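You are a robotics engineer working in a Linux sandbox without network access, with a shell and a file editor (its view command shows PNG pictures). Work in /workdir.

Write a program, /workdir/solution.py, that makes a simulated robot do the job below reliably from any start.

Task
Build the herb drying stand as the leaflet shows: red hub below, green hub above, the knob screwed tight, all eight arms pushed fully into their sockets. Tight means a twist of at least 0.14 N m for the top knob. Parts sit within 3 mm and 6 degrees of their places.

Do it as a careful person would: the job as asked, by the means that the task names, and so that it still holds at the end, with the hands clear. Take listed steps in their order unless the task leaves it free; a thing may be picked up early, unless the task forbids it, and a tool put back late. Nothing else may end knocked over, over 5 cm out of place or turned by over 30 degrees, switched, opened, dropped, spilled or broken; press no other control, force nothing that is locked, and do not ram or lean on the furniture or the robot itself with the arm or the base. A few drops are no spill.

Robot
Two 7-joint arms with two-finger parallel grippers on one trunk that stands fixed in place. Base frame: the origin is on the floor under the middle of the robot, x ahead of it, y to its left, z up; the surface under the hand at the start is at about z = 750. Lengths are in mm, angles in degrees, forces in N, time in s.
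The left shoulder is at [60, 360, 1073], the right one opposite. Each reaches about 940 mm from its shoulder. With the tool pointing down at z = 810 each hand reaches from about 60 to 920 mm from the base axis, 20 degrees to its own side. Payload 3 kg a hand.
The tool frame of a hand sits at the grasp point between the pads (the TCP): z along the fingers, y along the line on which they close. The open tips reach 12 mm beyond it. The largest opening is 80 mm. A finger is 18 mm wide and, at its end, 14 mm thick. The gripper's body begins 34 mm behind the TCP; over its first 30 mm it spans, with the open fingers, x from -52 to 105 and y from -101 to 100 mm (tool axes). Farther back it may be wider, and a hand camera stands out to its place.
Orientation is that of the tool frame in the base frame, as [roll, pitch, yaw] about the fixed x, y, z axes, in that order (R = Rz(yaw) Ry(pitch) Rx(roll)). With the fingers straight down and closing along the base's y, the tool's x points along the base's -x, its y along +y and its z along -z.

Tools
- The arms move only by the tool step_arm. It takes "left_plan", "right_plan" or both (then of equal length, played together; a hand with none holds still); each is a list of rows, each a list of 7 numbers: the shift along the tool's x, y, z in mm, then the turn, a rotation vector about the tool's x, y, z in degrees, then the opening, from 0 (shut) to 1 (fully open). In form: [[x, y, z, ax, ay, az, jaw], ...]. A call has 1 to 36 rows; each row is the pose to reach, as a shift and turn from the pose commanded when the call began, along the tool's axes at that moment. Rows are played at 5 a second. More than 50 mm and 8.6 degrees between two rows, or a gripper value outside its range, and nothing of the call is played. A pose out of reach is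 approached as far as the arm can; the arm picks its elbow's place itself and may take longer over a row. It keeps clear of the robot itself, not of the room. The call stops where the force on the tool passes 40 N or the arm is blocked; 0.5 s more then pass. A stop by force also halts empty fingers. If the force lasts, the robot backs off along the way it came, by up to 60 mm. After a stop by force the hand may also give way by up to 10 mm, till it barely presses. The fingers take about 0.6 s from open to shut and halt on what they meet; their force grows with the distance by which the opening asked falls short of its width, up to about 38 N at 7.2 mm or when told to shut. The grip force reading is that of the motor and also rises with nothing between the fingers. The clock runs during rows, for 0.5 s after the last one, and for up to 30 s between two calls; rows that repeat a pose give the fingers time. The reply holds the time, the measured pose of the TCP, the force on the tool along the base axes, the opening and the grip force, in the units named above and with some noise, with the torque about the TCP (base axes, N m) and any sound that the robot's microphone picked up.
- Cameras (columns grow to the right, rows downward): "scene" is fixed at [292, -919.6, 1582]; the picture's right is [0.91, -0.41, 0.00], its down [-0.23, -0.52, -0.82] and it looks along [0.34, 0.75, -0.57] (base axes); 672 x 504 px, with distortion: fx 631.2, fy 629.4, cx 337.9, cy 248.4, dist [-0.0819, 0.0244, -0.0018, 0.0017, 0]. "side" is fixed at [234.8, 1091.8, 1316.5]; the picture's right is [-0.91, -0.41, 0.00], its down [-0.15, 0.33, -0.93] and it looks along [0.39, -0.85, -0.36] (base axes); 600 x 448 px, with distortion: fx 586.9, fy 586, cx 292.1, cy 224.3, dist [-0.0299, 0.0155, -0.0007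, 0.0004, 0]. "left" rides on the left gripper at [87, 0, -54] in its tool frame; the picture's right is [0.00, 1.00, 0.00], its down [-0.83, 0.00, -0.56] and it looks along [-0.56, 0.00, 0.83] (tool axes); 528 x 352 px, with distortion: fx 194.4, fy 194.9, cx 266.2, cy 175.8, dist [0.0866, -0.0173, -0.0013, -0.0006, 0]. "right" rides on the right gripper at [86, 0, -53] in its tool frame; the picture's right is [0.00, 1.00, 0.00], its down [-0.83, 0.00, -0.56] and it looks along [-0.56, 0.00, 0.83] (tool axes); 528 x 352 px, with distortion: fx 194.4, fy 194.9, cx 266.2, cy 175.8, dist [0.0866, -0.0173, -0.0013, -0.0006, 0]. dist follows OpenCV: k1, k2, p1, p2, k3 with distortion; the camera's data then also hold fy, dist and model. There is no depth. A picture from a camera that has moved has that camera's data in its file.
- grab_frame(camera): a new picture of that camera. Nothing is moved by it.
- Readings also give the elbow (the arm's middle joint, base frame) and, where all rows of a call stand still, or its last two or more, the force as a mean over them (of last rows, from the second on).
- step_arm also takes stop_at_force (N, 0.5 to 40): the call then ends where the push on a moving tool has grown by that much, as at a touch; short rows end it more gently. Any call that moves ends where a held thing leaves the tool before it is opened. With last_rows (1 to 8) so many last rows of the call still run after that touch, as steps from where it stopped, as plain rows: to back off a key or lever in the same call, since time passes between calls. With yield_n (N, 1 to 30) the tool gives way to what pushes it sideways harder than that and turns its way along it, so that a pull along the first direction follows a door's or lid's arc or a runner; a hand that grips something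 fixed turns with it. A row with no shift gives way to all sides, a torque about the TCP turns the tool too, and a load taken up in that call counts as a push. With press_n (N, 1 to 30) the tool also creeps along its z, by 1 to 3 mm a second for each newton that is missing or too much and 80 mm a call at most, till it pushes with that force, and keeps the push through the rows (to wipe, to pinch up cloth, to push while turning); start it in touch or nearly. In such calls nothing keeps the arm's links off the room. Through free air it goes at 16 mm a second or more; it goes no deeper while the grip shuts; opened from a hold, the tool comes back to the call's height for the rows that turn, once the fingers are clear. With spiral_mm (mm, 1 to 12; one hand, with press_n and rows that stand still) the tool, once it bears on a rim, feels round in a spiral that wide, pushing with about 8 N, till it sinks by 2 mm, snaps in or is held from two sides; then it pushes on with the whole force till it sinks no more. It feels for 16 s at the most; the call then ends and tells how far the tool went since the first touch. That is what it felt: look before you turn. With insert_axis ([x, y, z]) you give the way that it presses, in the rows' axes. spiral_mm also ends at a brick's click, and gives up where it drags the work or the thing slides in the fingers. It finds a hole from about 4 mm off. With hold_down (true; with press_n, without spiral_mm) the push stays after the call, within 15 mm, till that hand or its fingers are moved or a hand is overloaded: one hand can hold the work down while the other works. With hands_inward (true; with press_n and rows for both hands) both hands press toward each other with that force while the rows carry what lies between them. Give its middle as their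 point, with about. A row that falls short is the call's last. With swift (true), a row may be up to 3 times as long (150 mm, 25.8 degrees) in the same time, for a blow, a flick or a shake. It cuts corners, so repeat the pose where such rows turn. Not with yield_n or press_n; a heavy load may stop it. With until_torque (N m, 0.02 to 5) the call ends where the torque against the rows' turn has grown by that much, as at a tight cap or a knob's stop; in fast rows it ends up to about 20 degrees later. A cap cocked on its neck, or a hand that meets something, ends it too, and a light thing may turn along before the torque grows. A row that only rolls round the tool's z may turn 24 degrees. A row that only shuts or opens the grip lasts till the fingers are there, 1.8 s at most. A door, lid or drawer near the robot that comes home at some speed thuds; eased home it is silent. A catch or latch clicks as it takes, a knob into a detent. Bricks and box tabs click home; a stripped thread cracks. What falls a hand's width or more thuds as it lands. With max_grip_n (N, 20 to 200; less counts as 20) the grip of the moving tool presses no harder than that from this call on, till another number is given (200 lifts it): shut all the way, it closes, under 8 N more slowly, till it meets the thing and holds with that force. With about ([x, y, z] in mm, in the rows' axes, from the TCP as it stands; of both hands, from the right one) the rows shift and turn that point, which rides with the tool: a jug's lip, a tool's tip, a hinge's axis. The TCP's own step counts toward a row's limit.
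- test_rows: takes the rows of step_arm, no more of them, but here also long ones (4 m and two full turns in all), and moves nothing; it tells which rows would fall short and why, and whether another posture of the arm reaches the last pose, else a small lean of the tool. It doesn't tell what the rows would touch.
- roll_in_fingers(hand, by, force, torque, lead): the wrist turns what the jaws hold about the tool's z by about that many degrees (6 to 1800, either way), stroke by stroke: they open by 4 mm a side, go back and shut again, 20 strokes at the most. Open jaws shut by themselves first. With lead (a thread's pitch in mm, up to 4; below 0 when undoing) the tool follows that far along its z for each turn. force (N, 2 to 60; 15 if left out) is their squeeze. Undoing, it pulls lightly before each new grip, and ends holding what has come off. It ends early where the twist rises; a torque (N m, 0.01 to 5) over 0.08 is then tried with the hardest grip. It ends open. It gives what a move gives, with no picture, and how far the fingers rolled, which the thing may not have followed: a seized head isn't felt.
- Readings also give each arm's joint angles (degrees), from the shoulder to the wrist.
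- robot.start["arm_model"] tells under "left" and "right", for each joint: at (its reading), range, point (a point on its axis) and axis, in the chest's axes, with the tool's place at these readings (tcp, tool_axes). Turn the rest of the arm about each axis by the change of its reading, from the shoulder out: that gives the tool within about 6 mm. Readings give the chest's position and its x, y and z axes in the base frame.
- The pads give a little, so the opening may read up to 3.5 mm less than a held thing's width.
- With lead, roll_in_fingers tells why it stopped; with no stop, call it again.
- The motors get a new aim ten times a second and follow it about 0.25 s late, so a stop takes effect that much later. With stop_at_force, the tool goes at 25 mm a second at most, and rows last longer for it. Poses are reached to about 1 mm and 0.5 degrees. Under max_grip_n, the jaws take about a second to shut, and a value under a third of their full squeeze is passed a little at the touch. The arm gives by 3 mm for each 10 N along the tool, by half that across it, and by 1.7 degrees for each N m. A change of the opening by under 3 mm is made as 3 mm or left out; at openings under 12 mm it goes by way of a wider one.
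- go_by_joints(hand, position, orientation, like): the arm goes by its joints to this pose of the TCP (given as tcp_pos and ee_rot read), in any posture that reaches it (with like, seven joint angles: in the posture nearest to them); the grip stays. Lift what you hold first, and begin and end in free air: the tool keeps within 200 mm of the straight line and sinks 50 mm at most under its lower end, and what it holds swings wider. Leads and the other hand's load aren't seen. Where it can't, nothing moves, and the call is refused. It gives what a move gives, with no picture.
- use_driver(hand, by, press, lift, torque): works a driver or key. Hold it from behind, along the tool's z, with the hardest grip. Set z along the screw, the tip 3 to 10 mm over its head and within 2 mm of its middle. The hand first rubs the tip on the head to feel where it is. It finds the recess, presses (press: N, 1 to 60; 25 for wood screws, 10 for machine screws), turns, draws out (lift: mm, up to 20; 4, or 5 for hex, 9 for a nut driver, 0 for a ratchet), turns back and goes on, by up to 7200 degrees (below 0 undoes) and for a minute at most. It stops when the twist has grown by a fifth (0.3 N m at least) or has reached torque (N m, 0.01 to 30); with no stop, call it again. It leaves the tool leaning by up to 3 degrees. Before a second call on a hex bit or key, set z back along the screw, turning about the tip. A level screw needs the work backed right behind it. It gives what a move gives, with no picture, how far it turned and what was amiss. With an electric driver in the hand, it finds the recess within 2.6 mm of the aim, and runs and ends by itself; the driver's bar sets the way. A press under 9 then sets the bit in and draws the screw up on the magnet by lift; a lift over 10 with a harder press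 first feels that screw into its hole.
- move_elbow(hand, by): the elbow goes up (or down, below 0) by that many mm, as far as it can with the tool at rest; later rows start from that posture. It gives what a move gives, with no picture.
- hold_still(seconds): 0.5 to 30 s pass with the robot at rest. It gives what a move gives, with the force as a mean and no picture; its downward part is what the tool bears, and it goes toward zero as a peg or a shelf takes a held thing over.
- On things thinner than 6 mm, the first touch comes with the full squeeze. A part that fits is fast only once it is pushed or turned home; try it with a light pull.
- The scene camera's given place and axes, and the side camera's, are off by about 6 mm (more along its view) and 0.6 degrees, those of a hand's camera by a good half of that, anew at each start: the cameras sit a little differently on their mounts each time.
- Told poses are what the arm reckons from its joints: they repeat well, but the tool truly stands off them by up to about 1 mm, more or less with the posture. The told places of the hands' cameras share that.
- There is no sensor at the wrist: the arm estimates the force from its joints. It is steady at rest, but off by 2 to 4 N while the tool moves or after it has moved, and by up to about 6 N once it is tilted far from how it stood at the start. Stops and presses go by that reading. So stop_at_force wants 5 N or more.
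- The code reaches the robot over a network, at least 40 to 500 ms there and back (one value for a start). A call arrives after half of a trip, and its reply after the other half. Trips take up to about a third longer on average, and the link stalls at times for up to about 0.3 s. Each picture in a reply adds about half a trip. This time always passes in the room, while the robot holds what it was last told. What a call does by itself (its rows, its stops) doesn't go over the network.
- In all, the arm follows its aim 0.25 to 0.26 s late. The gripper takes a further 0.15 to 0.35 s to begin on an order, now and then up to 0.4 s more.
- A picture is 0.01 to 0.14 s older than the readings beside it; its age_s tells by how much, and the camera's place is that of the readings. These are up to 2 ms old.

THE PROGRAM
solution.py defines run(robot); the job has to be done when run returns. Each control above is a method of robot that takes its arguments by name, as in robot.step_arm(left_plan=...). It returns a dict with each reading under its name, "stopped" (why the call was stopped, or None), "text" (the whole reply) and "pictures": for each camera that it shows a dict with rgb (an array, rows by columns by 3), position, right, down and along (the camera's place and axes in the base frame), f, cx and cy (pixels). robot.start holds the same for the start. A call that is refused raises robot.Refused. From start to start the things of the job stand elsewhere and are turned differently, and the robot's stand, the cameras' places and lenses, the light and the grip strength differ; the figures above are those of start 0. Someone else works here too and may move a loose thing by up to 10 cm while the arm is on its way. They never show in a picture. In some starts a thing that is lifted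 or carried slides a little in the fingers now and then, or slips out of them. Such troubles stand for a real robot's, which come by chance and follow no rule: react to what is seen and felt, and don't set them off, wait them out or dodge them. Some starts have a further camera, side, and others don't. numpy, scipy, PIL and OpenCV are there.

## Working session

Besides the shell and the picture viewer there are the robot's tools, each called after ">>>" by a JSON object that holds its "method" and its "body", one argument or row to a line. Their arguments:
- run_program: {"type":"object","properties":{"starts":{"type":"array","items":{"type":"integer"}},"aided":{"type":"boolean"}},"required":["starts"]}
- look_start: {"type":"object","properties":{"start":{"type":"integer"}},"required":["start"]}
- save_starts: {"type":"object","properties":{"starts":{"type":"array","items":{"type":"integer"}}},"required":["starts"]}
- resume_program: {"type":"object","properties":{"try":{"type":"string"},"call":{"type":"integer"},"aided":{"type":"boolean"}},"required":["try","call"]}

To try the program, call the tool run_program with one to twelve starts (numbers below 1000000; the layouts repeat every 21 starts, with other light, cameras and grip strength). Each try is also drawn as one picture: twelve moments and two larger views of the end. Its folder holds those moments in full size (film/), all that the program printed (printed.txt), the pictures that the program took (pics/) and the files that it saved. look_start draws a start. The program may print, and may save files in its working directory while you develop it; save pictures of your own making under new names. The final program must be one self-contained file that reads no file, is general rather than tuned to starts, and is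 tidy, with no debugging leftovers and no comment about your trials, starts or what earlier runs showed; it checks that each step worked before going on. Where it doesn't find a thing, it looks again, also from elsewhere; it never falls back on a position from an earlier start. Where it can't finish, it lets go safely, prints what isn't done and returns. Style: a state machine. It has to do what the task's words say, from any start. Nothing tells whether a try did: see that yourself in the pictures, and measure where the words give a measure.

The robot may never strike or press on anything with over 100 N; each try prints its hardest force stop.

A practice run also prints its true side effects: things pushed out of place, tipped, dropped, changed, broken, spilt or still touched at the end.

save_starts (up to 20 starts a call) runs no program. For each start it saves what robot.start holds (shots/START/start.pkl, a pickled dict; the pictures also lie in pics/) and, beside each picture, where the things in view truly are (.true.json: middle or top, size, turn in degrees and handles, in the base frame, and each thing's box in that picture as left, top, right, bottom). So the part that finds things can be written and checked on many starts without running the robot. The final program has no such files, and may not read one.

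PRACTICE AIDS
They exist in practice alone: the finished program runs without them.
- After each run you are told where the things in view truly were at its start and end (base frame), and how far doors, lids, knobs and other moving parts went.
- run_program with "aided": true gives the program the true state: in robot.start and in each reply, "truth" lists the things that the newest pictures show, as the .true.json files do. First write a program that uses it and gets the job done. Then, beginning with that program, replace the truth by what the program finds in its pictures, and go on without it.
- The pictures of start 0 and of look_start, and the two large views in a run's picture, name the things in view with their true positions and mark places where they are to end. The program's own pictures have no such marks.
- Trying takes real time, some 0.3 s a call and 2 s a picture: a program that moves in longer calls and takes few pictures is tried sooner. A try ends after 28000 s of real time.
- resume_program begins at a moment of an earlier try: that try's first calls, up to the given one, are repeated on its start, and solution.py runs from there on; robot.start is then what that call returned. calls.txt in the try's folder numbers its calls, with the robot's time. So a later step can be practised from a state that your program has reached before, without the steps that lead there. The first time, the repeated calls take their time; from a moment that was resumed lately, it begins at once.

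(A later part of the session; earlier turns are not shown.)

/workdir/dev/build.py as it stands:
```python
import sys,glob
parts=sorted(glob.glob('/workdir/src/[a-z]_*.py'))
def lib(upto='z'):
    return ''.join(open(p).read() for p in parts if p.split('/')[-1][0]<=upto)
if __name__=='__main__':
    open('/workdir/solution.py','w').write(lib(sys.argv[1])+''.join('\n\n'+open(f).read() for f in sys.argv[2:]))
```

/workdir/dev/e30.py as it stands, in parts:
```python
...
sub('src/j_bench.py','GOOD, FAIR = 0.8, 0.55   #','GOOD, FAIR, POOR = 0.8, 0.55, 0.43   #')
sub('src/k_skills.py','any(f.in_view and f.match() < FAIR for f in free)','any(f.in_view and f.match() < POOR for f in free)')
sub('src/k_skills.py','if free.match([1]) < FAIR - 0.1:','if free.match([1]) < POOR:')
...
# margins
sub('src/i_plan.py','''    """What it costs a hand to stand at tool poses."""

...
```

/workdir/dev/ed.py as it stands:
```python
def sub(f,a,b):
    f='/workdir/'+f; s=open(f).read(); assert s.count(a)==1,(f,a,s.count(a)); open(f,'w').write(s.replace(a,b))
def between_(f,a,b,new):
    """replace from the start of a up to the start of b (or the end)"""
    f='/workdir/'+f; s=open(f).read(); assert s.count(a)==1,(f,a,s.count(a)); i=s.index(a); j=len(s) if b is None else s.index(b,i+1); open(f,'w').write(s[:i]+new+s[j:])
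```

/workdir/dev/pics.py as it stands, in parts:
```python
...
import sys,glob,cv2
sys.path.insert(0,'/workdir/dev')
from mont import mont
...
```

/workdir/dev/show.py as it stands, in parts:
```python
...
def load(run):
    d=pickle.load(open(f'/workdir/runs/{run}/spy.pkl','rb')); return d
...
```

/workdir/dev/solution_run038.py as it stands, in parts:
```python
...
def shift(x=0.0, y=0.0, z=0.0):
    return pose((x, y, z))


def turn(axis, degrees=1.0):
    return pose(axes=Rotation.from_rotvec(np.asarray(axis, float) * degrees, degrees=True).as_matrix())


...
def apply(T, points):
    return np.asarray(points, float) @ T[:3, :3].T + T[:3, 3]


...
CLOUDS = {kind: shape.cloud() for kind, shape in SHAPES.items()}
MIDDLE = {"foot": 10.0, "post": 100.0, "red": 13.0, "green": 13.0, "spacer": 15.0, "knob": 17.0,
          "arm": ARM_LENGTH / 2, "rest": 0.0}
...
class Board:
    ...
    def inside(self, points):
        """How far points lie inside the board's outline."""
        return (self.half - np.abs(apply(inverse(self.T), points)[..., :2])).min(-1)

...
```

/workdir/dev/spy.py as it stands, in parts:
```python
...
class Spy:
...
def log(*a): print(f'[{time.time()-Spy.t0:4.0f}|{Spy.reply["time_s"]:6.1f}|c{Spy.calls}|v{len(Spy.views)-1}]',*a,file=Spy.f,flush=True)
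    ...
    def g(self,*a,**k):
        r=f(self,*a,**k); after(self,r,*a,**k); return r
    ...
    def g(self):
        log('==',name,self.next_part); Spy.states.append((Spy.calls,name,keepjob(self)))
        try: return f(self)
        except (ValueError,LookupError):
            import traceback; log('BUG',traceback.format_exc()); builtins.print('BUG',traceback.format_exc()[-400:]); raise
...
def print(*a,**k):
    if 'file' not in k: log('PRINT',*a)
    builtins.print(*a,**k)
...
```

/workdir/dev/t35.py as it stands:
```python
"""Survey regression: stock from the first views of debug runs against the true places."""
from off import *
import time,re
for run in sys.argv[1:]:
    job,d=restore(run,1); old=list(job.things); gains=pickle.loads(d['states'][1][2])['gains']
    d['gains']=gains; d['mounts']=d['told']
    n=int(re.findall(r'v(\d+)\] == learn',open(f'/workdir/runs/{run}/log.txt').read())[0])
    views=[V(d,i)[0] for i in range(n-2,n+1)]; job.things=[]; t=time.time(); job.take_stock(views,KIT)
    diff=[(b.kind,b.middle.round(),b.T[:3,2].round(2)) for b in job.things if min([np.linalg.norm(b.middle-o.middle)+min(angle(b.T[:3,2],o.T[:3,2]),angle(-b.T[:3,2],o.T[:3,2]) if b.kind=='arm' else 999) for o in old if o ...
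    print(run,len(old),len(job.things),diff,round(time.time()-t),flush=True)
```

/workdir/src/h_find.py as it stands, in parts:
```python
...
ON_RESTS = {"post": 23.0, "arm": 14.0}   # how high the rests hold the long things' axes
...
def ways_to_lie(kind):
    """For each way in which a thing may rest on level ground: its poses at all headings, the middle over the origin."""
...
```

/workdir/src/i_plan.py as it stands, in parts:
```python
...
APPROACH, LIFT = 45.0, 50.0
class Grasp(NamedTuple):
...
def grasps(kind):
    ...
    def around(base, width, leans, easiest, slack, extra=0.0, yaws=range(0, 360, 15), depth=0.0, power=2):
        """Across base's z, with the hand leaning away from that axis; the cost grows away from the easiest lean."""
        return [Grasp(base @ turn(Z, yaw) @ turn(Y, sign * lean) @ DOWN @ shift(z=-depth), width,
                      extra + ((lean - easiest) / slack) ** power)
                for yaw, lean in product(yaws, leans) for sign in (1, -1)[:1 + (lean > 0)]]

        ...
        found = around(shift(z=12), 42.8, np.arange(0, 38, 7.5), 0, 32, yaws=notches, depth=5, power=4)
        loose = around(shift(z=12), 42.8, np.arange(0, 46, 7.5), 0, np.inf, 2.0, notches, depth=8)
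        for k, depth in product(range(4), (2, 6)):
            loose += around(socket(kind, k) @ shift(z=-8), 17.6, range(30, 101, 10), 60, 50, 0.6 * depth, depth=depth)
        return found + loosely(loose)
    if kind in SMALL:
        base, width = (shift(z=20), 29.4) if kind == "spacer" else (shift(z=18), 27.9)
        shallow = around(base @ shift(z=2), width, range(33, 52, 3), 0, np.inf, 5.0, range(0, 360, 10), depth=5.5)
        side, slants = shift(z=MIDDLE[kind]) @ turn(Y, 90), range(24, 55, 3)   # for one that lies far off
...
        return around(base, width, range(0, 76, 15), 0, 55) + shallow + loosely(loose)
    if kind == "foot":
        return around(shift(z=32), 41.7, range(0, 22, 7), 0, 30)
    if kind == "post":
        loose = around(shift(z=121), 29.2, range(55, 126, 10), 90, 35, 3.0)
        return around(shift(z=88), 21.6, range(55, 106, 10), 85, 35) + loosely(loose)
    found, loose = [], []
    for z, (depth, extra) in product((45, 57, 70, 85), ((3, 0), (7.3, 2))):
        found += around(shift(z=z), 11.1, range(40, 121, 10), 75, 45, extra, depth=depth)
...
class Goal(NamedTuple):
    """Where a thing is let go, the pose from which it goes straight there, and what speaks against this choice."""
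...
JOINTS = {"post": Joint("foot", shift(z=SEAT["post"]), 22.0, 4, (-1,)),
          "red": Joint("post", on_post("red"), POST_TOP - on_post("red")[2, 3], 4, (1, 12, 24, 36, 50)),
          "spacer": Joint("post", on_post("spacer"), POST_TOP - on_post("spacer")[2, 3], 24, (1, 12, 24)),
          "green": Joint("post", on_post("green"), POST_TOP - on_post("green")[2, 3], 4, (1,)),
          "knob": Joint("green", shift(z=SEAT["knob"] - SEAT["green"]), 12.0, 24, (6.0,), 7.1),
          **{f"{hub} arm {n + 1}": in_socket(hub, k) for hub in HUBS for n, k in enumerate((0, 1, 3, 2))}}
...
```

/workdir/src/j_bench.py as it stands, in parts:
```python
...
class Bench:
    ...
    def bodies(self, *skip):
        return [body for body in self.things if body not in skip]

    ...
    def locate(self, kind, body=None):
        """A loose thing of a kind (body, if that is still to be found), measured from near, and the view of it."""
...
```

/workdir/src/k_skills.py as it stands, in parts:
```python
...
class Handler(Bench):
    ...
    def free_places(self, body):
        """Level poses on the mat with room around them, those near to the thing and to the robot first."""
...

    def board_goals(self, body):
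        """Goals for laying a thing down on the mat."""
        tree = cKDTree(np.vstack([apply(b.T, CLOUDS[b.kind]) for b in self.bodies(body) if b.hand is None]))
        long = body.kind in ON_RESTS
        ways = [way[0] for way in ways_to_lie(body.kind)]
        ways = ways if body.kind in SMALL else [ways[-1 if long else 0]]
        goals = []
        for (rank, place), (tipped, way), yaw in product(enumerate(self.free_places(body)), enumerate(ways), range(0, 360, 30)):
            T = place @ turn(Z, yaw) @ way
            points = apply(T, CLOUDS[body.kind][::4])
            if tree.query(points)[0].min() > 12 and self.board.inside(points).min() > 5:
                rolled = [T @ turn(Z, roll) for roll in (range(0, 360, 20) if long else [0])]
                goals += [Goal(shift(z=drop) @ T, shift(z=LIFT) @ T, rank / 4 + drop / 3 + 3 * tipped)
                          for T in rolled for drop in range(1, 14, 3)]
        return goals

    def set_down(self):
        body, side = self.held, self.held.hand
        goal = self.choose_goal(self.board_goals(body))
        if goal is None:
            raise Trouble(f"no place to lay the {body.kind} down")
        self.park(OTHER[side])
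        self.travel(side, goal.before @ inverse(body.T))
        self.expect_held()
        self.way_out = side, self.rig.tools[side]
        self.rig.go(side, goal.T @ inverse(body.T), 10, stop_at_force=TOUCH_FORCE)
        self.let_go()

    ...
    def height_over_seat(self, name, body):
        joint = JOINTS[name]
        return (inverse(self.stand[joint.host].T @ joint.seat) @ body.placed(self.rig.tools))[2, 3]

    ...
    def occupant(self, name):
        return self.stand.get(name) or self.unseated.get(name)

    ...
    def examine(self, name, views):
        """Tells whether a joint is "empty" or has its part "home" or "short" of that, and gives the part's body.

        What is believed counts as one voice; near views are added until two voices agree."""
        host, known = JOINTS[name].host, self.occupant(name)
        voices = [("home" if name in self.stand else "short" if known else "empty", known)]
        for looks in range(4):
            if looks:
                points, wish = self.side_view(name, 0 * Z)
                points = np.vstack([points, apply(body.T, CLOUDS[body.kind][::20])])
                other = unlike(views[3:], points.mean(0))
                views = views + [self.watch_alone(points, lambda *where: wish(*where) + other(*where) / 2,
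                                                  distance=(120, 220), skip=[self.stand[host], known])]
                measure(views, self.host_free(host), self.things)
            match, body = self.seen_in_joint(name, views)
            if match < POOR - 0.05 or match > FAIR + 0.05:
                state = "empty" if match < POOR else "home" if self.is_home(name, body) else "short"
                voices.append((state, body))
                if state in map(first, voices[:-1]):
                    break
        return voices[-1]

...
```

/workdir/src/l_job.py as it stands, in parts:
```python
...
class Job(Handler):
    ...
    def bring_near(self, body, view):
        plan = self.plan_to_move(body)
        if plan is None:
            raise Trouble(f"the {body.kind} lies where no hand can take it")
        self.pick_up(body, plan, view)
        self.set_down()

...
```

```bash
cd /workdir; cat > /tmp/e.py <<'EOF'
import sys; sys.path.insert(0,'/workdir/dev')
from ed import *
between_('src/k_skills.py','    def board_goals(self, body):','    def set_down(self):','''    def board_goals(self, body):
        """Goals for laying a thing down on the mat; a small one had better stand than lie."""
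        tree = cKDTree(np.vstack([apply(b.T, CLOUDS[b.kind]) for b in self.bodies(body) if b.hand is None]))
        long, ways = body.kind in ON_RESTS, [way[0] for way in ways_to_lie(body.kind)]
        ways = [(ways[1], 0)] if long else [(ways[0], 0)] + [(ways[1], 3)] * (body.kind in SMALL)
        goals = []
        for (rank, place), (way, cost), yaw in product(enumerate(self.free_places(body)), ways, range(0, 360, 30)):
            T = place @ turn(Z, yaw) @ way
            points = apply(T, CLOUDS[body.kind][::4])
            if tree.query(points)[0].min() > 12 and self.board.inside(points).min() > 5:
                rolled = [T @ turn(Z, roll) for roll in (range(0, 360, 20) if long else [0])]
                goals += [Goal(shift(z=drop) @ T, shift(z=LIFT) @ T, cost + rank / 4 + drop / 3)
                          for T in rolled for drop in range(1, 14, 3)]
        return goals

''')
sub('src/k_skills.py','''        host, known = JOINTS[name].host, self.occupant(name)
        voices =''','''        def agree(one, other):
            heights = [self.height_over_seat(name, part) for said, part in (one, other) if said == "short"]
            return one[0] == other[0] and (not heights or np.ptp(heights) < 3)

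        host, known = JOINTS[name].host, self.occupant(name)
        voices =''')
sub('src/k_skills.py','''                if state in map(first, voices[:-1]):
''','''                if any(agree(voice, voices[-1]) for voice in voices[:-1]):
''')
sub('src/i_plan.py','''        side, slants = shift(z=MIDDLE[kind]) @ turn(Y, 90), range(24, 55, 3)   # for one that lies far off
        loose = around(side, width, slants, 0, np.inf, 6.0, (0, 180), 6.0)
        loose += around(side, 2 * MIDDLE[kind], slants, 0, np.inf, 7.0, (90, 270), 6.0)
''','''        lying, slants = shift(z=MIDDLE[kind]) @ turn(Y, 90), range(24, 55, 3)
        loose = around(lying, width, slants, 0, np.inf, 6.0, (0, 180), depth=6)                # across
        loose += around(lying, 2 * MIDDLE[kind], slants, 0, np.inf, 7.0, (90, 270), depth=6)   # end to end
''')
EOF
python3 /tmp/e.py; grep -n "def board_goals" -A18 src/k_skills.py; cat dev/t40.py; cd dev; OMP_NUM_THREADS=1 timeout 500 python3 t35.py 041_start427 041_start435 041_start424 & OMP_NUM_THREADS=1 timeout 500 python3 t35.py 040_start322 040_start315 040_start330; wait
```

```text
171:    def board_goals(self, body):
172-        """Goals for laying a thing down on the mat; a small one had better stand than lie."""
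173-        tree = cKDTree(np.vstack([apply(b.T, CLOUDS[b.kind]) for b in self.bodies(body) if b.hand is None]))
174-        long, ways = body.kind in ON_RESTS, [way[0] for way in ways_to_lie(body.kind)]
175-        ways = [(ways[1], 0)] if long else [(ways[0], 0)] + [(ways[1], 3)] * (body.kind in SMALL)
176-        goals = []
177-        for (rank, place), (way, cost), yaw in product(enumerate(self.free_places(body)), ways, range(0, 360, 30)):
178-            T = place @ turn(Z, yaw) @ way
179-            points = apply(T, CLOUDS[body.kind][::4])
180-            if tree.query(points)[0].min() > 12 and self.board.inside(points).min() > 5:
181-                rolled = [T @ turn(Z, roll) for roll in (range(0, 360, 20) if long else [0])]
182-                goals += [Goal(shift(z=drop) @ T, shift(z=LIFT) @ T, cost + rank / 4 + drop / 3)
183-                          for T in rolled for drop in range(1, 14, 3)]
184-        return goals
185-
186-    def set_down(self):
187-        body, side = self.held, self.held.hand
188-        goal = self.choose_goal(self.board_goals(body))
189-        if goal is None:
"""replay reviews offline: the recorded three views, then recorded near views as they come"""
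from off import *
import re,time
def reviews(run):
    out=[];cur=None
    for l in open(f'/workdir/runs/{run}/log.txt'):
        m=re.search(r'\|c(\d+)\|v(-?\d+)\] == (\w+)',l)
        if m:
            if cur: cur.append(int(m.group(2))); out.append(cur); cur=None
            if m.group(3) in('recover','inspect'): cur=[int(m.group(1)),m.group(3),int(m.group(2))]
    if cur: out.append(cur+[10**6])
    return out
for run in sys.argv[1:]:
    only=None
    if ':' in run: run,only=run.split(':'); only=[int(x) for x in only.split(',')]
    d=load(run)
    for c,name,v0,v1 in reviews(run):
        if v1-v0<3 or (only and c not in only): continue
        k=max(i for i,s in enumerate(d['states']) if s[0]==c and s[1]==name)
        job,_=restore(run,k)
        if 'foot' not in job.stand: continue
        job.stand={n:job.stand[n] for n in ['foot',*JOINTS] if n in job.stand}; job.unseated={}
        if job.held: job.things.remove(job.held) if job.way_out is None else None
        if job.held: job.held.T,job.held.hand=job.held.placed(job.rig.tools),None
        ids=list(range(v0+1,min(v1,len(d['views'])-1)+1)); used=[]
        def watch(points,wish,**k):
            if len(used)<3: i=ids[len(used)]
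            else:
                best=[]
                for i in ids[3:]:
                    v=V(d,i)[0]; s=apply(inverse(v.eye),points); dist=np.linalg.norm(s.mean(0))
                    if i not in watch.now and dist<235 and v.within(v.project(s)).mean()>.7: best.append((dist,i))
                if not best: print('      (no near view recorded)'); i=ids[len(watch.now)%3]
                else: i=min(best)[1]
                watch.now.append(i)
            used.append(i); return V(d,i)[0]
        job.watch_alone=watch; res=[]
        ex,sj=job.examine,job.seen_in_joint
        def examine(n,views):
            watch.now=[]; res.append([n]); r=ex(n,views); res[-1].append(r[0]); return r
        def seen(n,views):
            r=sj(n,views); res[-1].append(f'{r[0]:.2f}/{job.height_over_seat(n,r[1]):.1f}'); return r
        job.examine,job.seen_in_joint=examine,seen
        T0=job.stand['foot'].T; t=time.time()
        try: job.review()
        except Trouble as e: print('TROUBLE',e)
        print(run,c,name,f'{time.time()-t:.0f}s turn {between(T0,job.stand["foot"].T)[5]:.0f}',' | '.join(' '.join(r).replace(' arm ','') for r in res),flush=True)
041_start427 14 14 [] 44
040_start322 14 14 [] 45
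041_start435 14 14 [] 43
040_start315 14 14 [] 45
041_start424 14 14 [] 38
040_start330 14 14 [] 40
```

```bash
cd /workdir; cat > dev/tests2.py <<'EOF'
STOP_TROUBLES=8; STOP_TIME=1500
MODES={400:0,401:1,402:0,403:1}
_run=run
def run(robot):
    mode=None
    for n,m in MODES.items():
        s=pickle.load(open(f'/workdir/shots/{n}/start.pkl','rb'))
        if all(np.abs(np.subtract(s[k],robot.start[k])).max()<0.6 for k in ('left_tcp_pos','right_tcp_pos')) and np.abs(np.subtract(s['pictures']['scene']['position'],robot.start['pictures']['scene']['position'])).max()<0.2: mode=m
    builtins.print('mode',mode); done=set()
    fe=Job.fetch
    def fetch(self):
        n=self.next_part
        if n in done or n not in SMALL: return fe(self)
        done.add(n); bg=self.board_goals
        self.board_goals=lambda body:[g for g in bg(body) if abs(g.T[2,2])<.5]
        try: self.bring_near(*self.locate(n))
        finally: del self.board_goals
        log('TEST tipped')
        ends=(n=='knob')==(mode==0); g=grasps
        body,view=self.locate(n)
        globals()['grasps']=lambda k:[x for x in g(k) if not x.firm and (x.width>=30)==ends]
        try: self.bring_near(body,view)
        finally: globals()['grasps']=g
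        log('TEST moved loosely',ends)
        return 'choose'
    Job.fetch=fetch
    def halt(self): raise Halt
    Job.tighten=halt
    _run(robot)
EOF
python3 dev/build.py z dev/spy.py dev/tests2.py; python3 dev/names.py | grep -v "unused local"
```

```text
unused {'in_socket'}
unknown self attrs {'THICKNESS', 'width'}
unused methods set()
long []
2371 lines
```

>>> {"method": "run_program", "body": {
  "starts": [400,401,402,403]
}}

```text
start 400: the program ran to its end; ended at 724 s after 320 calls; force stops 0; side effects: none; picture: runs/042_start400/film.png
truly, at the start (base frame, mm): herb stand post middle [850.0, 191.0, 782.0], turned 160.0 degrees; hub spacer middle [645.0, -20.0, 774.0], turned -124.0 degrees; drying arm middle [770.0, 195.0, 773.0], turned 0.0 degrees; drying arm middle [724.0, 195.0, 773.0], turned 0.0 degrees; drying arm middle [678.0, 195.0, 773.0], turned 0.0 degrees; drying arm middle [632.0, 195.0, 773.0], turned 0.0 degrees; red hub middle [739.0, -167.0, 772.0], turned 87.0 degrees; drying arm middle [770.0, -295.0, 773.0], turned 0.0 degrees; drying arm middle [724.0, -295.0, 773.0], turned 0.0 degrees; drying arm middle [678.0, -295.0, 773.0], turned 0.0 degrees; drying arm middle [632.0, -295.0, 773.0], turned 0.0 degrees; green hub middle [901.0, -289.0, 769.0], turned 2.0 degrees; top knob middle [826.0, -144.0, 775.0], turned -149.0 degrees; herb stand work board middle [740.0, -50.0, 765.0], turned -90.0 degrees; herb stand foot middle [790.0, -50.0, 773.0], turned -90.0 degrees
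truly, at the end (base frame, mm): herb stand post middle [752.0, -50.0, 876.0], turned -112.0 degrees; hub spacer middle [752.0, -50.0, 933.0], turned -115.0 degrees; drying arm middle [770.0, 195.0, 773.0], turned 0.0 degrees; drying arm middle [724.0, 195.0, 773.0], turned 0.0 degrees; drying arm middle [678.0, 195.0, 773.0], turned 0.0 degrees; drying arm middle [632.0, 195.0, 773.0], turned 0.0 degrees; red hub middle [752.0, -50.0, 905.0], turned 68.0 degrees; drying arm middle [770.0, -295.0, 773.0], turned 0.0 degrees; drying arm middle [724.0, -295.0, 773.0], turned 0.0 degrees; drying arm middle [678.0, -295.0, 773.0], turned 0.0 degrees; drying arm middle [632.0, -295.0, 773.0], turned 0.0 degrees; green hub middle [752.0, -50.0, 961.0], turned -22.0 degrees; top knob middle [752.0, -50.0, 997.0], turned -141.0 degrees; herb stand foot middle [752.0, -50.0, 773.0], turned -111.0 degrees; herb stand work board middle [740.0, -50.0, 765.0], turned -90.0 degrees; herb stand leaflet middle [1076.0, -11.0, 883.0], turned -86.0 degrees
mode 0
post: in place
red: in place
fetch: the spacer lies where no hand can take it
spacer: in place
fetch: the green had to be moved first
green: in place
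fetch: the knob lies where no hand can take it
knob: in place

start 401: the program ran to its end; ended at 633 s after 277 calls; force stops 0; side effects: none; picture: runs/042_start401/film.png
truly, at the start (base frame, mm): herb stand post middle [850.0, 191.0, 782.0], turned 160.0 degrees; hub spacer middle [624.0, 5.0, 774.0], turned -104.0 degrees; drying arm middle [770.0, 195.0, 773.0], turned 0.0 degrees; drying arm middle [724.0, 195.0, 773.0], turned 0.0 degrees; drying arm middle [678.0, 195.0, 773.0], turned 0.0 degrees; drying arm middle [632.0, 195.0, 773.0], turned 0.0 degrees; red hub middle [860.0, -181.0, 772.0], turned 141.0 degrees; drying arm middle [770.0, -295.0, 773.0], turned 0.0 degrees; drying arm middle [724.0, -295.0, 773.0], turned 0.0 degrees; drying arm middle [678.0, -295.0, 773.0], turned 0.0 degrees; drying arm middle [632.0, -295.0, 773.0], turned 0.0 degrees; green hub middle [870.0, -326.0, 772.0], turned 2.0 degrees; top knob middle [678.0, -87.0, 775.0], turned 136.0 degrees; herb stand work board middle [740.0, -50.0, 765.0], turned -90.0 degrees; herb stand foot middle [790.0, -50.0, 773.0], turned -90.0 degrees
truly, at the end (base frame, mm): herb stand post middle [751.0, -51.0, 876.0], turned -110.0 degrees; hub spacer middle [751.0, -51.0, 933.0], turned -81.0 degrees; drying arm middle [770.0, 195.0, 773.0], turned 0.0 degrees; drying arm middle [724.0, 195.0, 773.0], turned 0.0 degrees; drying arm middle [678.0, 195.0, 773.0], turned 0.0 degrees; drying arm middle [632.0, 195.0, 773.0], turned 0.0 degrees; red hub middle [751.0, -51.0, 905.0], turned 160.0 degrees; drying arm middle [770.0, -295.0, 773.0], turned 0.0 degrees; drying arm middle [724.0, -295.0, 773.0], turned 0.0 degrees; drying arm middle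 [678.0, -295.0, 773.0], turned 0.0 degrees; drying arm middle [632.0, -295.0, 773.0], turned 0.0 degrees; green hub middle [751.0, -51.0, 961.0], turned 70.0 degrees; top knob middle [751.0, -51.0, 997.0], turned 160.0 degrees; herb stand foot middle [751.0, -51.0, 773.0], turned -110.0 degrees; herb stand work board middle [740.0, -50.0, 765.0], turned -90.0 degrees; herb stand leaflet middle [1085.0, -10.0, 883.0], turned -89.0 degrees
mode 1
post: in place
red: in place
fetch: the spacer lies where no hand can take it
spacer: in place
green: in place
fetch: the knob lies where no hand can take it
knob: in place

start 402: the program ran to its end; ended at 705 s after 304 calls; force stops 0; side effects: none; picture: runs/042_start402/film.png
truly, at the start (base frame, mm): herb stand post middle [850.0, 141.0, 782.0], turned 158.0 degrees; hub spacer middle [612.0, -74.0, 774.0], turned 168.0 degrees; drying arm middle [770.0, 145.0, 773.0], turned 0.0 degrees; drying arm middle [724.0, 145.0, 773.0], turned 0.0 degrees; drying arm middle [678.0, 145.0, 773.0], turned 0.0 degrees; drying arm middle [632.0, 145.0, 773.0], turned 0.0 degrees; red hub middle [838.0, -250.0, 772.0], turned -45.0 degrees; drying arm middle [770.0, -345.0, 773.0], turned 0.0 degrees; drying arm middle [724.0, -345.0, 773.0], turned 0.0 degrees; drying arm middle [678.0, -345.0, 773.0], turned 0.0 degrees; drying arm middle [632.0, -345.0, 773.0], turned 0.0 degrees; green hub middle [884.0, -424.0, 772.0], turned -106.0 degrees; top knob middle [667.0, -154.0, 775.0], turned -166.0 degrees
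truly, at the end (base frame, mm): herb stand post middle [752.0, -101.0, 876.0], turned -103.0 degrees; hub spacer middle [753.0, -100.0, 933.0], turned -147.0 degrees; drying arm middle [770.0, 145.0, 773.0], turned 0.0 degrees; drying arm middle [724.0, 145.0, 773.0], turned 0.0 degrees; drying arm middle [678.0, 145.0, 773.0], turned 0.0 degrees; drying arm middle [632.0, 145.0, 773.0], turned 0.0 degrees; red hub middle [752.0, -101.0, 905.0], turned -12.0 degrees; drying arm middle [770.0, -345.0, 773.0], turned 0.0 degrees; drying arm middle [724.0, -345.0, 773.0], turned 0.0 degrees; drying arm middle [678.0, -345.0, 773.0], turned 0.0 degrees; drying arm middle [632.0, -345.0, 773.0], turned 0.0 degrees; green hub middle [752.0, -101.0, 961.0], turned -103.0 degrees; top knob middle [752.0, -101.0, 997.0], turned -150.0 degrees; herb stand foot middle [752.0, -102.0, 773.0], turned -103.0 degrees; herb stand work board middle [740.0, -100.0, 765.0], turned -90.0 degrees; herb stand leaflet middle [1096.0, -115.0, 883.0], turned -92.0 degrees
truly, parts that move: kitchen scale tare button slides from 0 (shut) to 2 (open) mm: -0 at the start, -0 to -0 on the way, -0 at the end
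mode 0
post: in place
red: in place
fetch: the spacer lies where no hand can take it
spacer: in place
green: in place
fetch: the knob lies where no hand can take it
knob: in place

start 403: the program ran to its end; ended at 725 s after 343 calls; force stops 0; side effects: none; picture: runs/042_start403/film.png
truly, at the start (base frame, mm): herb stand post middle [850.0, 191.0, 782.0], turned 161.0 degrees; hub spacer middle [610.0, -2.0, 774.0], turned -74.0 degrees; drying arm middle [770.0, 195.0, 773.0], turned 0.0 degrees; drying arm middle [724.0, 195.0, 773.0], turned 0.0 degrees; drying arm middle [678.0, 195.0, 773.0], turned 0.0 degrees; drying arm middle [632.0, 195.0, 773.0], turned 0.0 degrees; red hub middle [900.0, -201.0, 769.0], turned -30.0 degrees; drying arm middle [770.0, -295.0, 773.0], turned 0.0 degrees; drying arm middle [724.0, -295.0, 773.0], turned 0.0 degrees; drying arm middle [678.0, -295.0, 773.0], turned 0.0 degrees; drying arm middle [632.0, -295.0, 773.0], turned 0.0 degrees; green hub middle [882.0, -345.0, 772.0], turned -83.0 degrees; top knob middle [733.0, -149.0, 775.0], turned 138.0 degrees; herb stand work board middle [740.0, -50.0, 765.0], turned -90.0 degrees; herb stand foot middle [790.0, -50.0, 773.0], turned -90.0 degrees
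truly, at the end (base frame, mm): herb stand post middle [752.0, -50.0, 876.0], turned -111.0 degrees; hub spacer middle [751.0, -49.0, 933.0], turned -50.0 degrees; drying arm middle [770.0, 195.0, 773.0], turned 0.0 degrees; drying arm middle [724.0, 195.0, 773.0], turned 0.0 degrees; drying arm middle [678.0, 195.0, 773.0], turned 0.0 degrees; drying arm middle [632.0, 195.0, 773.0], turned 0.0 degrees; red hub middle [751.0, -50.0, 905.0], turned -21.0 degrees; drying arm middle [770.0, -295.0, 773.0], turned 0.0 degrees; drying arm middle [724.0, -295.0, 773.0], turned 0.0 degrees; drying arm middle [678.0, -295.0, 773.0], turned 0.0 degrees; drying arm middle [632.0, -295.0, 773.0], turned 0.0 degrees; green hub middle [752.0, -50.0, 961.0], turned -21.0 degrees; top knob middle [752.0, -50.0, 997.0], turned 147.0 degrees; herb stand foot middle [752.0, -50.0, 773.0], turned -112.0 degrees; herb stand work board middle [740.0, -50.0, 765.0], turned -90.0 degrees; herb stand leaflet middle [1090.0, -32.0, 883.0], turned -83.0 degrees
mode 1
post: in place
red: in place
fetch: the spacer lies where no hand can take it
put_in: the spacer does not go in
spacer: in place
green: in place
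fetch: the knob lies where no hand can take it
knob: in place
```

```bash
cd /workdir; n=$(grep -n "spacer does not go in" runs/042_start403/log.txt | cut -d: -f1); sed -n $((n-48)),$((n+45))p runs/042_start403/log.txt | grep -v "measure foot\|vantage.*far[12][0-9][0-9] rise[4-9]" | cut -c1-250; echo; for f in runs/0{37,40,41,42}_*/log.txt; do echo $(basename $(dirname $f)) $(awk '/== /{st=$0; sub(/.*== /,"",st)} /plan spacer/{p=$0; sub(/.*\] (left|right)/,"",p)} /STOP/{if (st ~ /put_in spacer/) n++} /gauge doubt/{if (st ~ /put_in spacer/) d=d" "$NF} END{print n+0, p, d}' $f); done | cut -c1-170
```

```text
[1451| 361.0|c151|v50]   measure post [49, 50] 0.95 [382 378] [ 0.   -0.2  -0.   -0.13 -0.03  0.05]
[1455| 361.0|c151|v50]   vantage right n6 far211 rise28 head-95 lean35 4.3s
[1460| 368.2|c154|v51]   measure post [49, 50, 51] 0.96 [381 378 384] [-0.02  0.06  0.03  0.   -0.    0.01]
[1460| 368.2|c154|v51]   in joint red 0.95 0.5
[1471| 368.2|c154|v51]   in joint spacer 0.21 -0.2
[1471| 368.2|c154|v51] == fetch spacer
[1481| 384.1|c158|v52]   measure spacer [52] 0.81 [117] [ 0.01  0.28  0.04  0.12  0.   -0.  ]
[1481| 384.1|c158|v52]   located spacer [610.05  -3.26 774.  ] [ 0. -0.  1.]
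[1486| 384.1|c158|v52]   plan spacer [610.05  -3.26 774.  ] right c1.9 w29.4 lean45 z20 tilt45/45 gc0.8
[1491| 393.8|c162|v53]   measure spacer [52, 53] 0.88 [117  80] [-0.02  0.29  1.22  0.32  0.07 -0.  ]
[1494| 398.8|c165|v53]   took 29.3 31.1
[1497| 401.3|c167|v54]   measure spacer [54] 0.87 [113] [ 1.5   0.19 -1.26  0.05 -0.66  0.05]
[1497| 401.3|c167|v54] == put_in spacer
[1501| 404.7|c170|v55]   measure spacer [55] 0.82 [115] [ 0.42  0.06 -0.16  0.06  0.16  0.06]
[1501| 404.7|c170|v55]   fit [55] post [0.0] [0] [0. 0. 0. 0. 0. 0.] spacer [0.82] [113] [ 0.05  0.02 -0.02  0.04 -0.02  0.04]
[1501| 404.7|c170|v55]   gauge doubt 3.155
[1503| 406.7|c172|v56]   fit [56] post [0.0] [0] [0. 0. 0. 0. 0. 0.] spacer [0.8] [113] [ 0.03  0.03 -0.01 -0.05 -0.08 -0.05]
[1503| 406.7|c172|v56]   gauge doubt 3.13
[1506| 406.7|c172|v56]   vantage left n6 far254 rise2 head103 lean87 3.2s
[1512| 411.8|c174|v57]   fit [56, 57] post [0.0, 0.94] [  0 102] [ 0.12 -0.15  0.38 -0.13 -0.01  0.13] spacer [0.77, 0.89] [116  45] [-1.04 -0.06  0.65 -0.46  0.72 -0.47]
[1512| 411.8|c174|v57]   gauge doubt 2.387
[1516| 411.8|c174|v57]   vantage left n6 far213 rise-4 head150 lean93 3.8s
[1522| 418.1|c177|v58]   fit [56, 57, 58] post [0.0, 0.93, 0.99] [  0 102 207] [ 0.59 -0.48 -0.45  0.05  0.15 -2.2 ] spacer [0.78, 0.95, 0.91] [117  30  81] [-0.73 -0.1   0.13  0.61  1.7   0.6 ]
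[1522| 418.1|c177|v58]   gauge doubt 0.685
[1526| 419.9|c180|v60]   fit [57, 59, 60] post [0.93, 0.98, 0.0] [102 203   0] [ 0.16 -0.22 -0.16  0.09  0.17 -1.27] spacer [0.93, 0.93, 0.74] [ 30  80 116] [-0.22  0.03  0.11  0.01 -0.03  0.01]
[1526| 419.9|c180|v60]   gauge doubt 0.664
[1530| 419.9|c181|v60]   STOP step_arm stopped in row 13 (right hand): the force on the tool changed by as much as was asked; the commanded pose now lies on the row's line, as far along as the tool got [array([ 2.2,  4.6, -0.4]), array([ 1. ,  0.3, -
[1531| 423.8|c183|v62]   fit [61, 62] post [0.98, 0.2] [194   5] [-0.03  0.13 -0.14  0.11  0.33 -1.05] spacer [0.81, 0.74] [ 65 116] [-0.01  0.03  0.01 -0.09 -0.09 -0.08]
[1531| 423.8|c183|v62]   height 55.3 told 55.2 F [1.0, 0.3, -0.1]
[1537| 428.7|c187|v64]   fit [63, 64] post [0.98, 0.11] [199   5] [ 0.16  0.13 -0.06  0.04  0.51 -1.06] spacer [0.93, 0.76] [ 77 116] [-0.08  0.07  0.07  0.14  0.14  0.13]
[1537| 428.7|c187|v64]   gauge doubt 2.371
[1540| 428.7|c188|v64]   STOP step_arm stopped in row 13 (right hand): the force on the tool changed by as much as was asked; the commanded pose now lies on the row's line, as far along as the tool got [array([ 1.9,  4.6, -0.5]), array([1. , 1.5, 1.4
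[1541| 432.6|c190|v66]   fit [65, 66] post [0.98, 0.09] [191   6] [-0.12  0.07 -0.12  0.15  0.34 -0.28] spacer [0.84, 0.74] [ 63 116] [-0.09 -0.02 -0.01 -0.22 -0.24 -0.2 ]
[1541| 432.6|c190|v66]   height 55.2 told 55.1 F [1.0, 1.5, 1.4]
[1546| 437.3|c194|v68]   fit [67, 68] post [0.98, 0.01] [205   4] [ 0.02  0.03  0.08  0.    0.42 -0.24] spacer [0.96, 0.77] [ 83 116] [-0.15 -0.02  0.08 -0.02 -0.18 -0.02]
[1546| 437.3|c194|v68]   gauge doubt 2.258
[1549| 437.3|c195|v68]   STOP step_arm stopped in row 13 (right hand): the force on the tool changed by as much as was asked; the commanded pose now lies on the row's line, as far along as the tool got [array([ 1.8,  4.4, -0.7]), array([0.1, 2.9, 2.4
[1550| 441.0|c197|v70]   fit [69, 70] post [0.98, 0.0] [196   0] [-0.2  -0.15  0.02  0.02  0.29 -0.14] spacer [0.81, 0.78] [ 66 116] [ 0.43 -0.04 -0.17  0.   -0.54  0.  ]
[1550| 441.0|c197|v70]   height 56.3 told 55.9 F [0.1, 2.9, 2.4]
[1555| 445.9|c201|v72]   fit [71, 72] post [0.98, 0.0] [207   5] [ 0.01 -0.11  0.11  0.03  0.33 -0.13] spacer [0.96, 0.79] [ 80 116] [ 0.09 -0.04 -0.   -0.07  0.08 -0.06]
[1555| 445.9|c201|v72]   gauge doubt 2.253
[1557| 445.9|c202|v72]   STOP step_arm stopped in row 12 (right hand): the force on the tool changed by as much as was asked; the commanded pose now lies on the row's line, as far along as the tool got [array([ 1.9,  4.3, -0.7]), array([1.8, 2.1, 0.3
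[1559| 449.5|c204|v74]   fit [73, 74] post [0.98, 0.0] [197   0] [-0.12 -0.11 -0.01 -0.02  0.29 -0.06] spacer [0.86, 0.74] [ 63 115] [ 0.11  0.09 -0.09  0.22 -0.46  0.2 ]
[1559| 449.5|c204|v74]   height 56.1 told 55.9 F [1.8, 2.1, 0.3]
[1562| 453.0|c205|v74] PRINT put_in: the spacer does not go in
[1562| 453.0|c205|v74] == recover spacer
[1575| 466.0|c212|v75]   measure post [75] 0.77 [359] [-0.03  0.04  0.03 -0.03 -0.63  1.54]
[1583| 471.8|c214|v76]   measure post [75, 76] 0.92 [348 386] [-0.05  0.01 -0.14 -0.04 -0.    0.15]
[1595| 481.9|c219|v77]   measure post [75, 76, 77] 0.94 [342 386 383] [ 0.02 -0.08 -0.07 -0.04 -0.02  0.04]
[1595| 481.9|c219|v77]   in joint red 0.92 0.5
[1595| 481.9|c219|v77] == put_in spacer
[1604| 492.8|c225|v78]   measure spacer [78] 0.78 [116] [-0.04  0.07  0.   -0.1  -0.3  -0.1 ]
[1609| 492.8|c225|v78]   fit [78] post [0.0] [0] [0. 0. 0. 0. 0. 0.] spacer [0.77] [116] [ 0.09  0.04 -0.04 -0.01 -0.05 -0.01]
[1609| 492.8|c225|v78]   gauge doubt 3.147
[1614| 499.5|c227|v79]   fit [79] post [0.0] [0] [0. 0. 0. 0. 0. 0.] spacer [0.74] [117] [ 1.44  0.06 -0.64  0.06 -1.26  0.05]
[1614| 499.5|c227|v79]   gauge doubt 3.126
[1618| 499.5|c227|v79]   vantage left n6 far196 rise13 head68 lean86 4.0s
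[1625| 507.2|c230|v80]   fit [79, 80] post [0.07, 0.95] [  4 203] [0.78 0.14 0.01 0.01 0.21 1.34] spacer [0.76, 0.89] [117  35] [ 0.73 -0.13 -0.05 -0.19 -0.02 -0.17]
[1625| 507.2|c230|v80]   gauge doubt 1.942
[1627| 507.2|c230|v80]   vantage left n6 far191 rise-0 head137 lean95 1.8s
[1633| 513.1|c233|v81]   fit [79, 80, 81] post [0.13, 0.94, 0.94] [  4 175 153] [-0.23 -0.02  0.1  -0.02  0.07 -1.04] spacer [0.76, 0.92, 0.97] [117  35  68] [-0.07 -0.14  0.09  0.22 -0.18  0.21]
[1633| 513.1|c233|v81]   gauge doubt 0.289
[1636| 515.1|c236|v83]   fit [80, 82, 83] post [0.94, 0.97, 0.0] [175 151   0] [-0.06 -0.16  0.06 -0.02  0.01 -0.15] spacer [0.91, 0.86, 0.76] [ 35  81 116] [ 0.19  0.   -0.05 -0.06 -0.25 -0.05]
[1636| 515.1|c236|v83]   gauge doubt 0.275
[1639| 515.1|c237|v83]   STOP step_arm stopped in row 13 (right hand): the force on the tool changed by as much as was asked; the commanded pose now lies on the row's line, as far along as the tool got [array([2.1, 1.8, 0. ]), array([1.9, 3.8, 2.4])]
[1641| 518.9|c239|v85]   fit [84, 85] post [0.95, 0.0] [133   0] [-0.65  0.36  0.06  0.   -0.27 -0.05] spacer [1.0, 0.76] [ 27 117] [-0.01  0.01 -0.34 -0.13 -0.22 -0.12]
[1641| 518.9|c239|v85]   height 55.1 told 54.9 F [1.9, 3.8, 2.4]
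[1645| 523.7|c243|v87]   fit [86, 87] post [0.96, 0.0] [153   0] [-0.6   0.06  0.13 -0.1  -0.23  0.05] spacer [0.88, 0.75] [ 81 116] [-0.23  0.12 -0.25 -0.03 -0.28 -0.03]
[1646| 523.7|c243|v87]   gauge doubt 1.726
[1650| 527.4|c246|v89]   fit [88, 89] post [0.95, 0.0] [128   0] [-0.25  0.26 -0.03  0.01 -0.27  0.15] spacer [0.99, 0.82] [ 25 117] [ 0.08 -0.07 -0.04 -0.41 -0.12 -0.39]
[1650| 527.4|c246|v89]   height 47.4 told 47.3 F [0.9, 3.0, 0.4]
[1654| 531.2|c249|v91]   fit [90, 91] post [1.0, 0.92] [96 19] [-0.31  0.13 -0.04  0.04  0.16 -0.33] spacer [0.0, 0.77] [  0 117] [ 1.26  0.09 -0.68  0.11 -0.89  0.11]
[1654| 531.2|c249|v91]   height 26.0 told 24.6 F [0.7, 1.3, 0.4]
[1657| 534.2|c253|v93]   measure post [92, 93] 0.78 [153  16] [-0.46  0.03 -0.33  0.08  0.1   0.18]
[1657| 534.2|c253|v93]   measure spacer [92, 93] 0.94 [65 58] [ 0.1  -0.08  0.02 -0.29  0.03  0.  ]
[1657| 534.2|c253|v93] PRINT spacer: in place
[1657| 534.2|c253|v93] == fetch green
[1666| 546.0|c260|v94]   measure green [94] 0.96 [281] [-1.58  1.49  0.09 -0.2   0.21 -0.06]
[1666| 546.0|c260|v94]   located green [ 881.08 -346.5   772.06] [0. 0. 1.]
[1666| 546.0|c260|v94]   plan green [ 881.08 -346.5   772.06] right c1.1 w42.8 lean15 z17 tilt15/15 gc0.0

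037_start210 0 c1.9 w29.4 lean30 z20 tilt30/30 gc0.8 1.001 1.047 0.188 0.182
037_start211 0 c1.9 w29.4 lean45 z20 tilt45/45 gc0.8 3.208 3.143 1.304 0.378 0.335
037_start214 2 c1.9 w29.4 lean45 z20 tilt45/45 gc0.8 3.154 3.131 1.976 0.725 0.655 2.368 0.598
037_start215 0 c1.8 w29.4 lean45 z20 tilt45/45 gc0.8 3.146 3.127 1.468 0.405 0.402
037_start216 0 c1.8 w29.4 lean30 z20 tilt30/30 gc0.8 1.065 0.996 0.305 0.222 0.204
037_start218 0 c1.9 w29.4 lean30 z20 tilt30/30 gc0.8 1.243 1.041 0.253 0.198 0.181
037_start220 0 c1.9 w29.4 lean30 z20 tilt30/30 gc0.8 1.185 1.168 0.201 0.2
037_start221 0 c1.8 w29.4 lean45 z20 tilt45/45 gc0.8 3.221 3.15 2.125 0.711 0.745
037_start222 0 c1.9 w29.4 lean45 z20 tilt45/45 gc0.8 3.184 3.136 2.282 0.644 0.64
037_start223 0 c1.9 w29.4 lean45 z20 tilt45/45 gc0.8 3.244 3.164 1.639 0.259 0.254
037_start229 0 c1.9 w29.4 lean30 z20 tilt30/30 gc0.8 1.117 1.078 0.314 0.232 0.216
037_start26 3 c1.8 w29.4 lean45 z20 tilt45/45 gc0.8 3.161 3.131 1.5 0.447 0.424 1.869 1.873 1.869
040_start315 0 c1.9 w29.4 lean30 z20 tilt30/30 gc0.8 1.147 1.187 0.329 0.287 0.268
040_start317 0 c1.8 w29.4 lean45 z20 tilt45/45 gc0.8 3.151 3.131 1.876 0.426 0.43
040_start322 0
040_start330 0 c1.8 w29.4 lean45 z20 tilt45/45 gc0.8 3.145 3.124 1.916 0.352 0.343
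040_start331 0 c1.9 w29.4 lean45 z20 tilt45/45 gc0.8 3.187 3.143 1.524 0.463 0.454
040_start332 0 c1.8 w29.4 lean30 z20 tilt30/30 gc0.8 1.068 1.012 0.27 0.195 0.181
040_start400 0 c1.9 w29.4 lean30 z20 tilt30/30 gc0.8 0.429 1.106 0.391 0.199 0.188
040_start401 0 c1.8 w29.4 lean45 z20 tilt45/45 gc0.8 3.37 3.195 2.225 3.99 3.471 2.606 0.425 0.413
040_start402 0 c1.8 w29.4 lean45 z20 tilt45/45 gc0.8 3.14 3.071 2.033 0.531 0.525
040_start403 0 c1.8 w29.4 lean45 z20 tilt45/45 gc0.8 0.545 1.253 3.206 3.144 1.784 0.412 0.399
040_start404 0 c1.8 w29.4 lean45 z20 tilt45/45 gc0.8 3.186 3.136 1.605 0.431 0.432
040_start405 0 c1.9 w29.4 lean30 z20 tilt30/30 gc0.8 1.093 1.072 0.304 0.232 0.228
041_start402 0 c1.9 w29.4 lean45 z20 tilt45/45 gc0.8 3.141 3.071 2.039 0.627 0.545
041_start403 0 c1.9 w29.4 lean45 z20 tilt45/45 gc0.8 3.167 3.132 2.056 0.466 0.464
041_start404 0 c1.8 w29.4 lean45 z20 tilt44/45 gc0.8 3.165 3.129 1.976 0.357 0.361
041_start405 0 c1.8 w29.4 lean30 z20 tilt30/30 gc0.8 1.124 1.073 0.309 0.282 0.253
041_start424 0 c1.9 w29.4 lean30 z20 tilt30/30 gc0.8 1.066 1.016 0.231 0.17 0.163
041_start426 0 c1.8 w29.4 lean30 z20 tilt30/30 gc0.8 1.177 1.29 0.347 0.286 0.24
041_start427 0 c1.9 w29.4 lean30 z20 tilt30/30 gc0.8 0.525 0.772 0.286 0.259 0.25
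041_start428 0 c1.9 w29.4 lean30 z20 tilt30/30 gc0.8 1.211 1.252 0.368 0.268 0.246 0.353
041_start430 0 c1.9 w29.4 lean30 z20 tilt30/30 gc0.8 1.127 1.134 0.306 0.275 0.254
041_start435 4 c1.8 w29.4 lean45 z20 tilt45/45 gc0.8 3.219 3.142 1.327 0.336 0.356 1.864 1.921 2.078 3.203 3.146 2.02 0.589 0.579
041_start437 0 c1.8 w29.4 lean30 z20 tilt30/30 gc0.8 1.112 1.059 0.329 0.238 0.252
041_start439 0 c1.9 w29.4 lean30 z20 tilt30/30 gc0.8 0.938 1.069 0.273 0.196 0.177
042_start400 0 c1.9 w29.4 lean30 z20 tilt30/30 gc0.8 1.159 1.104 0.291 0.211 0.204
042_start401 0 c1.8 w29.4 lean45 z20 tilt45/45 gc0.8 3.196 3.149 1.358 0.28 0.286
042_start402 0 c1.8 w29.4 lean45 z20 tilt45/45 gc0.8 3.243 3.153 1.198 0.272 0.248
042_start403 5 c1.9 w29.4 lean45 z20 tilt45/45 gc0.8 3.155 3.13 2.387 0.685 0.664 2.371 2.258 2.253 3.147 3.126 1.942 0.289 0.275 1.726
```

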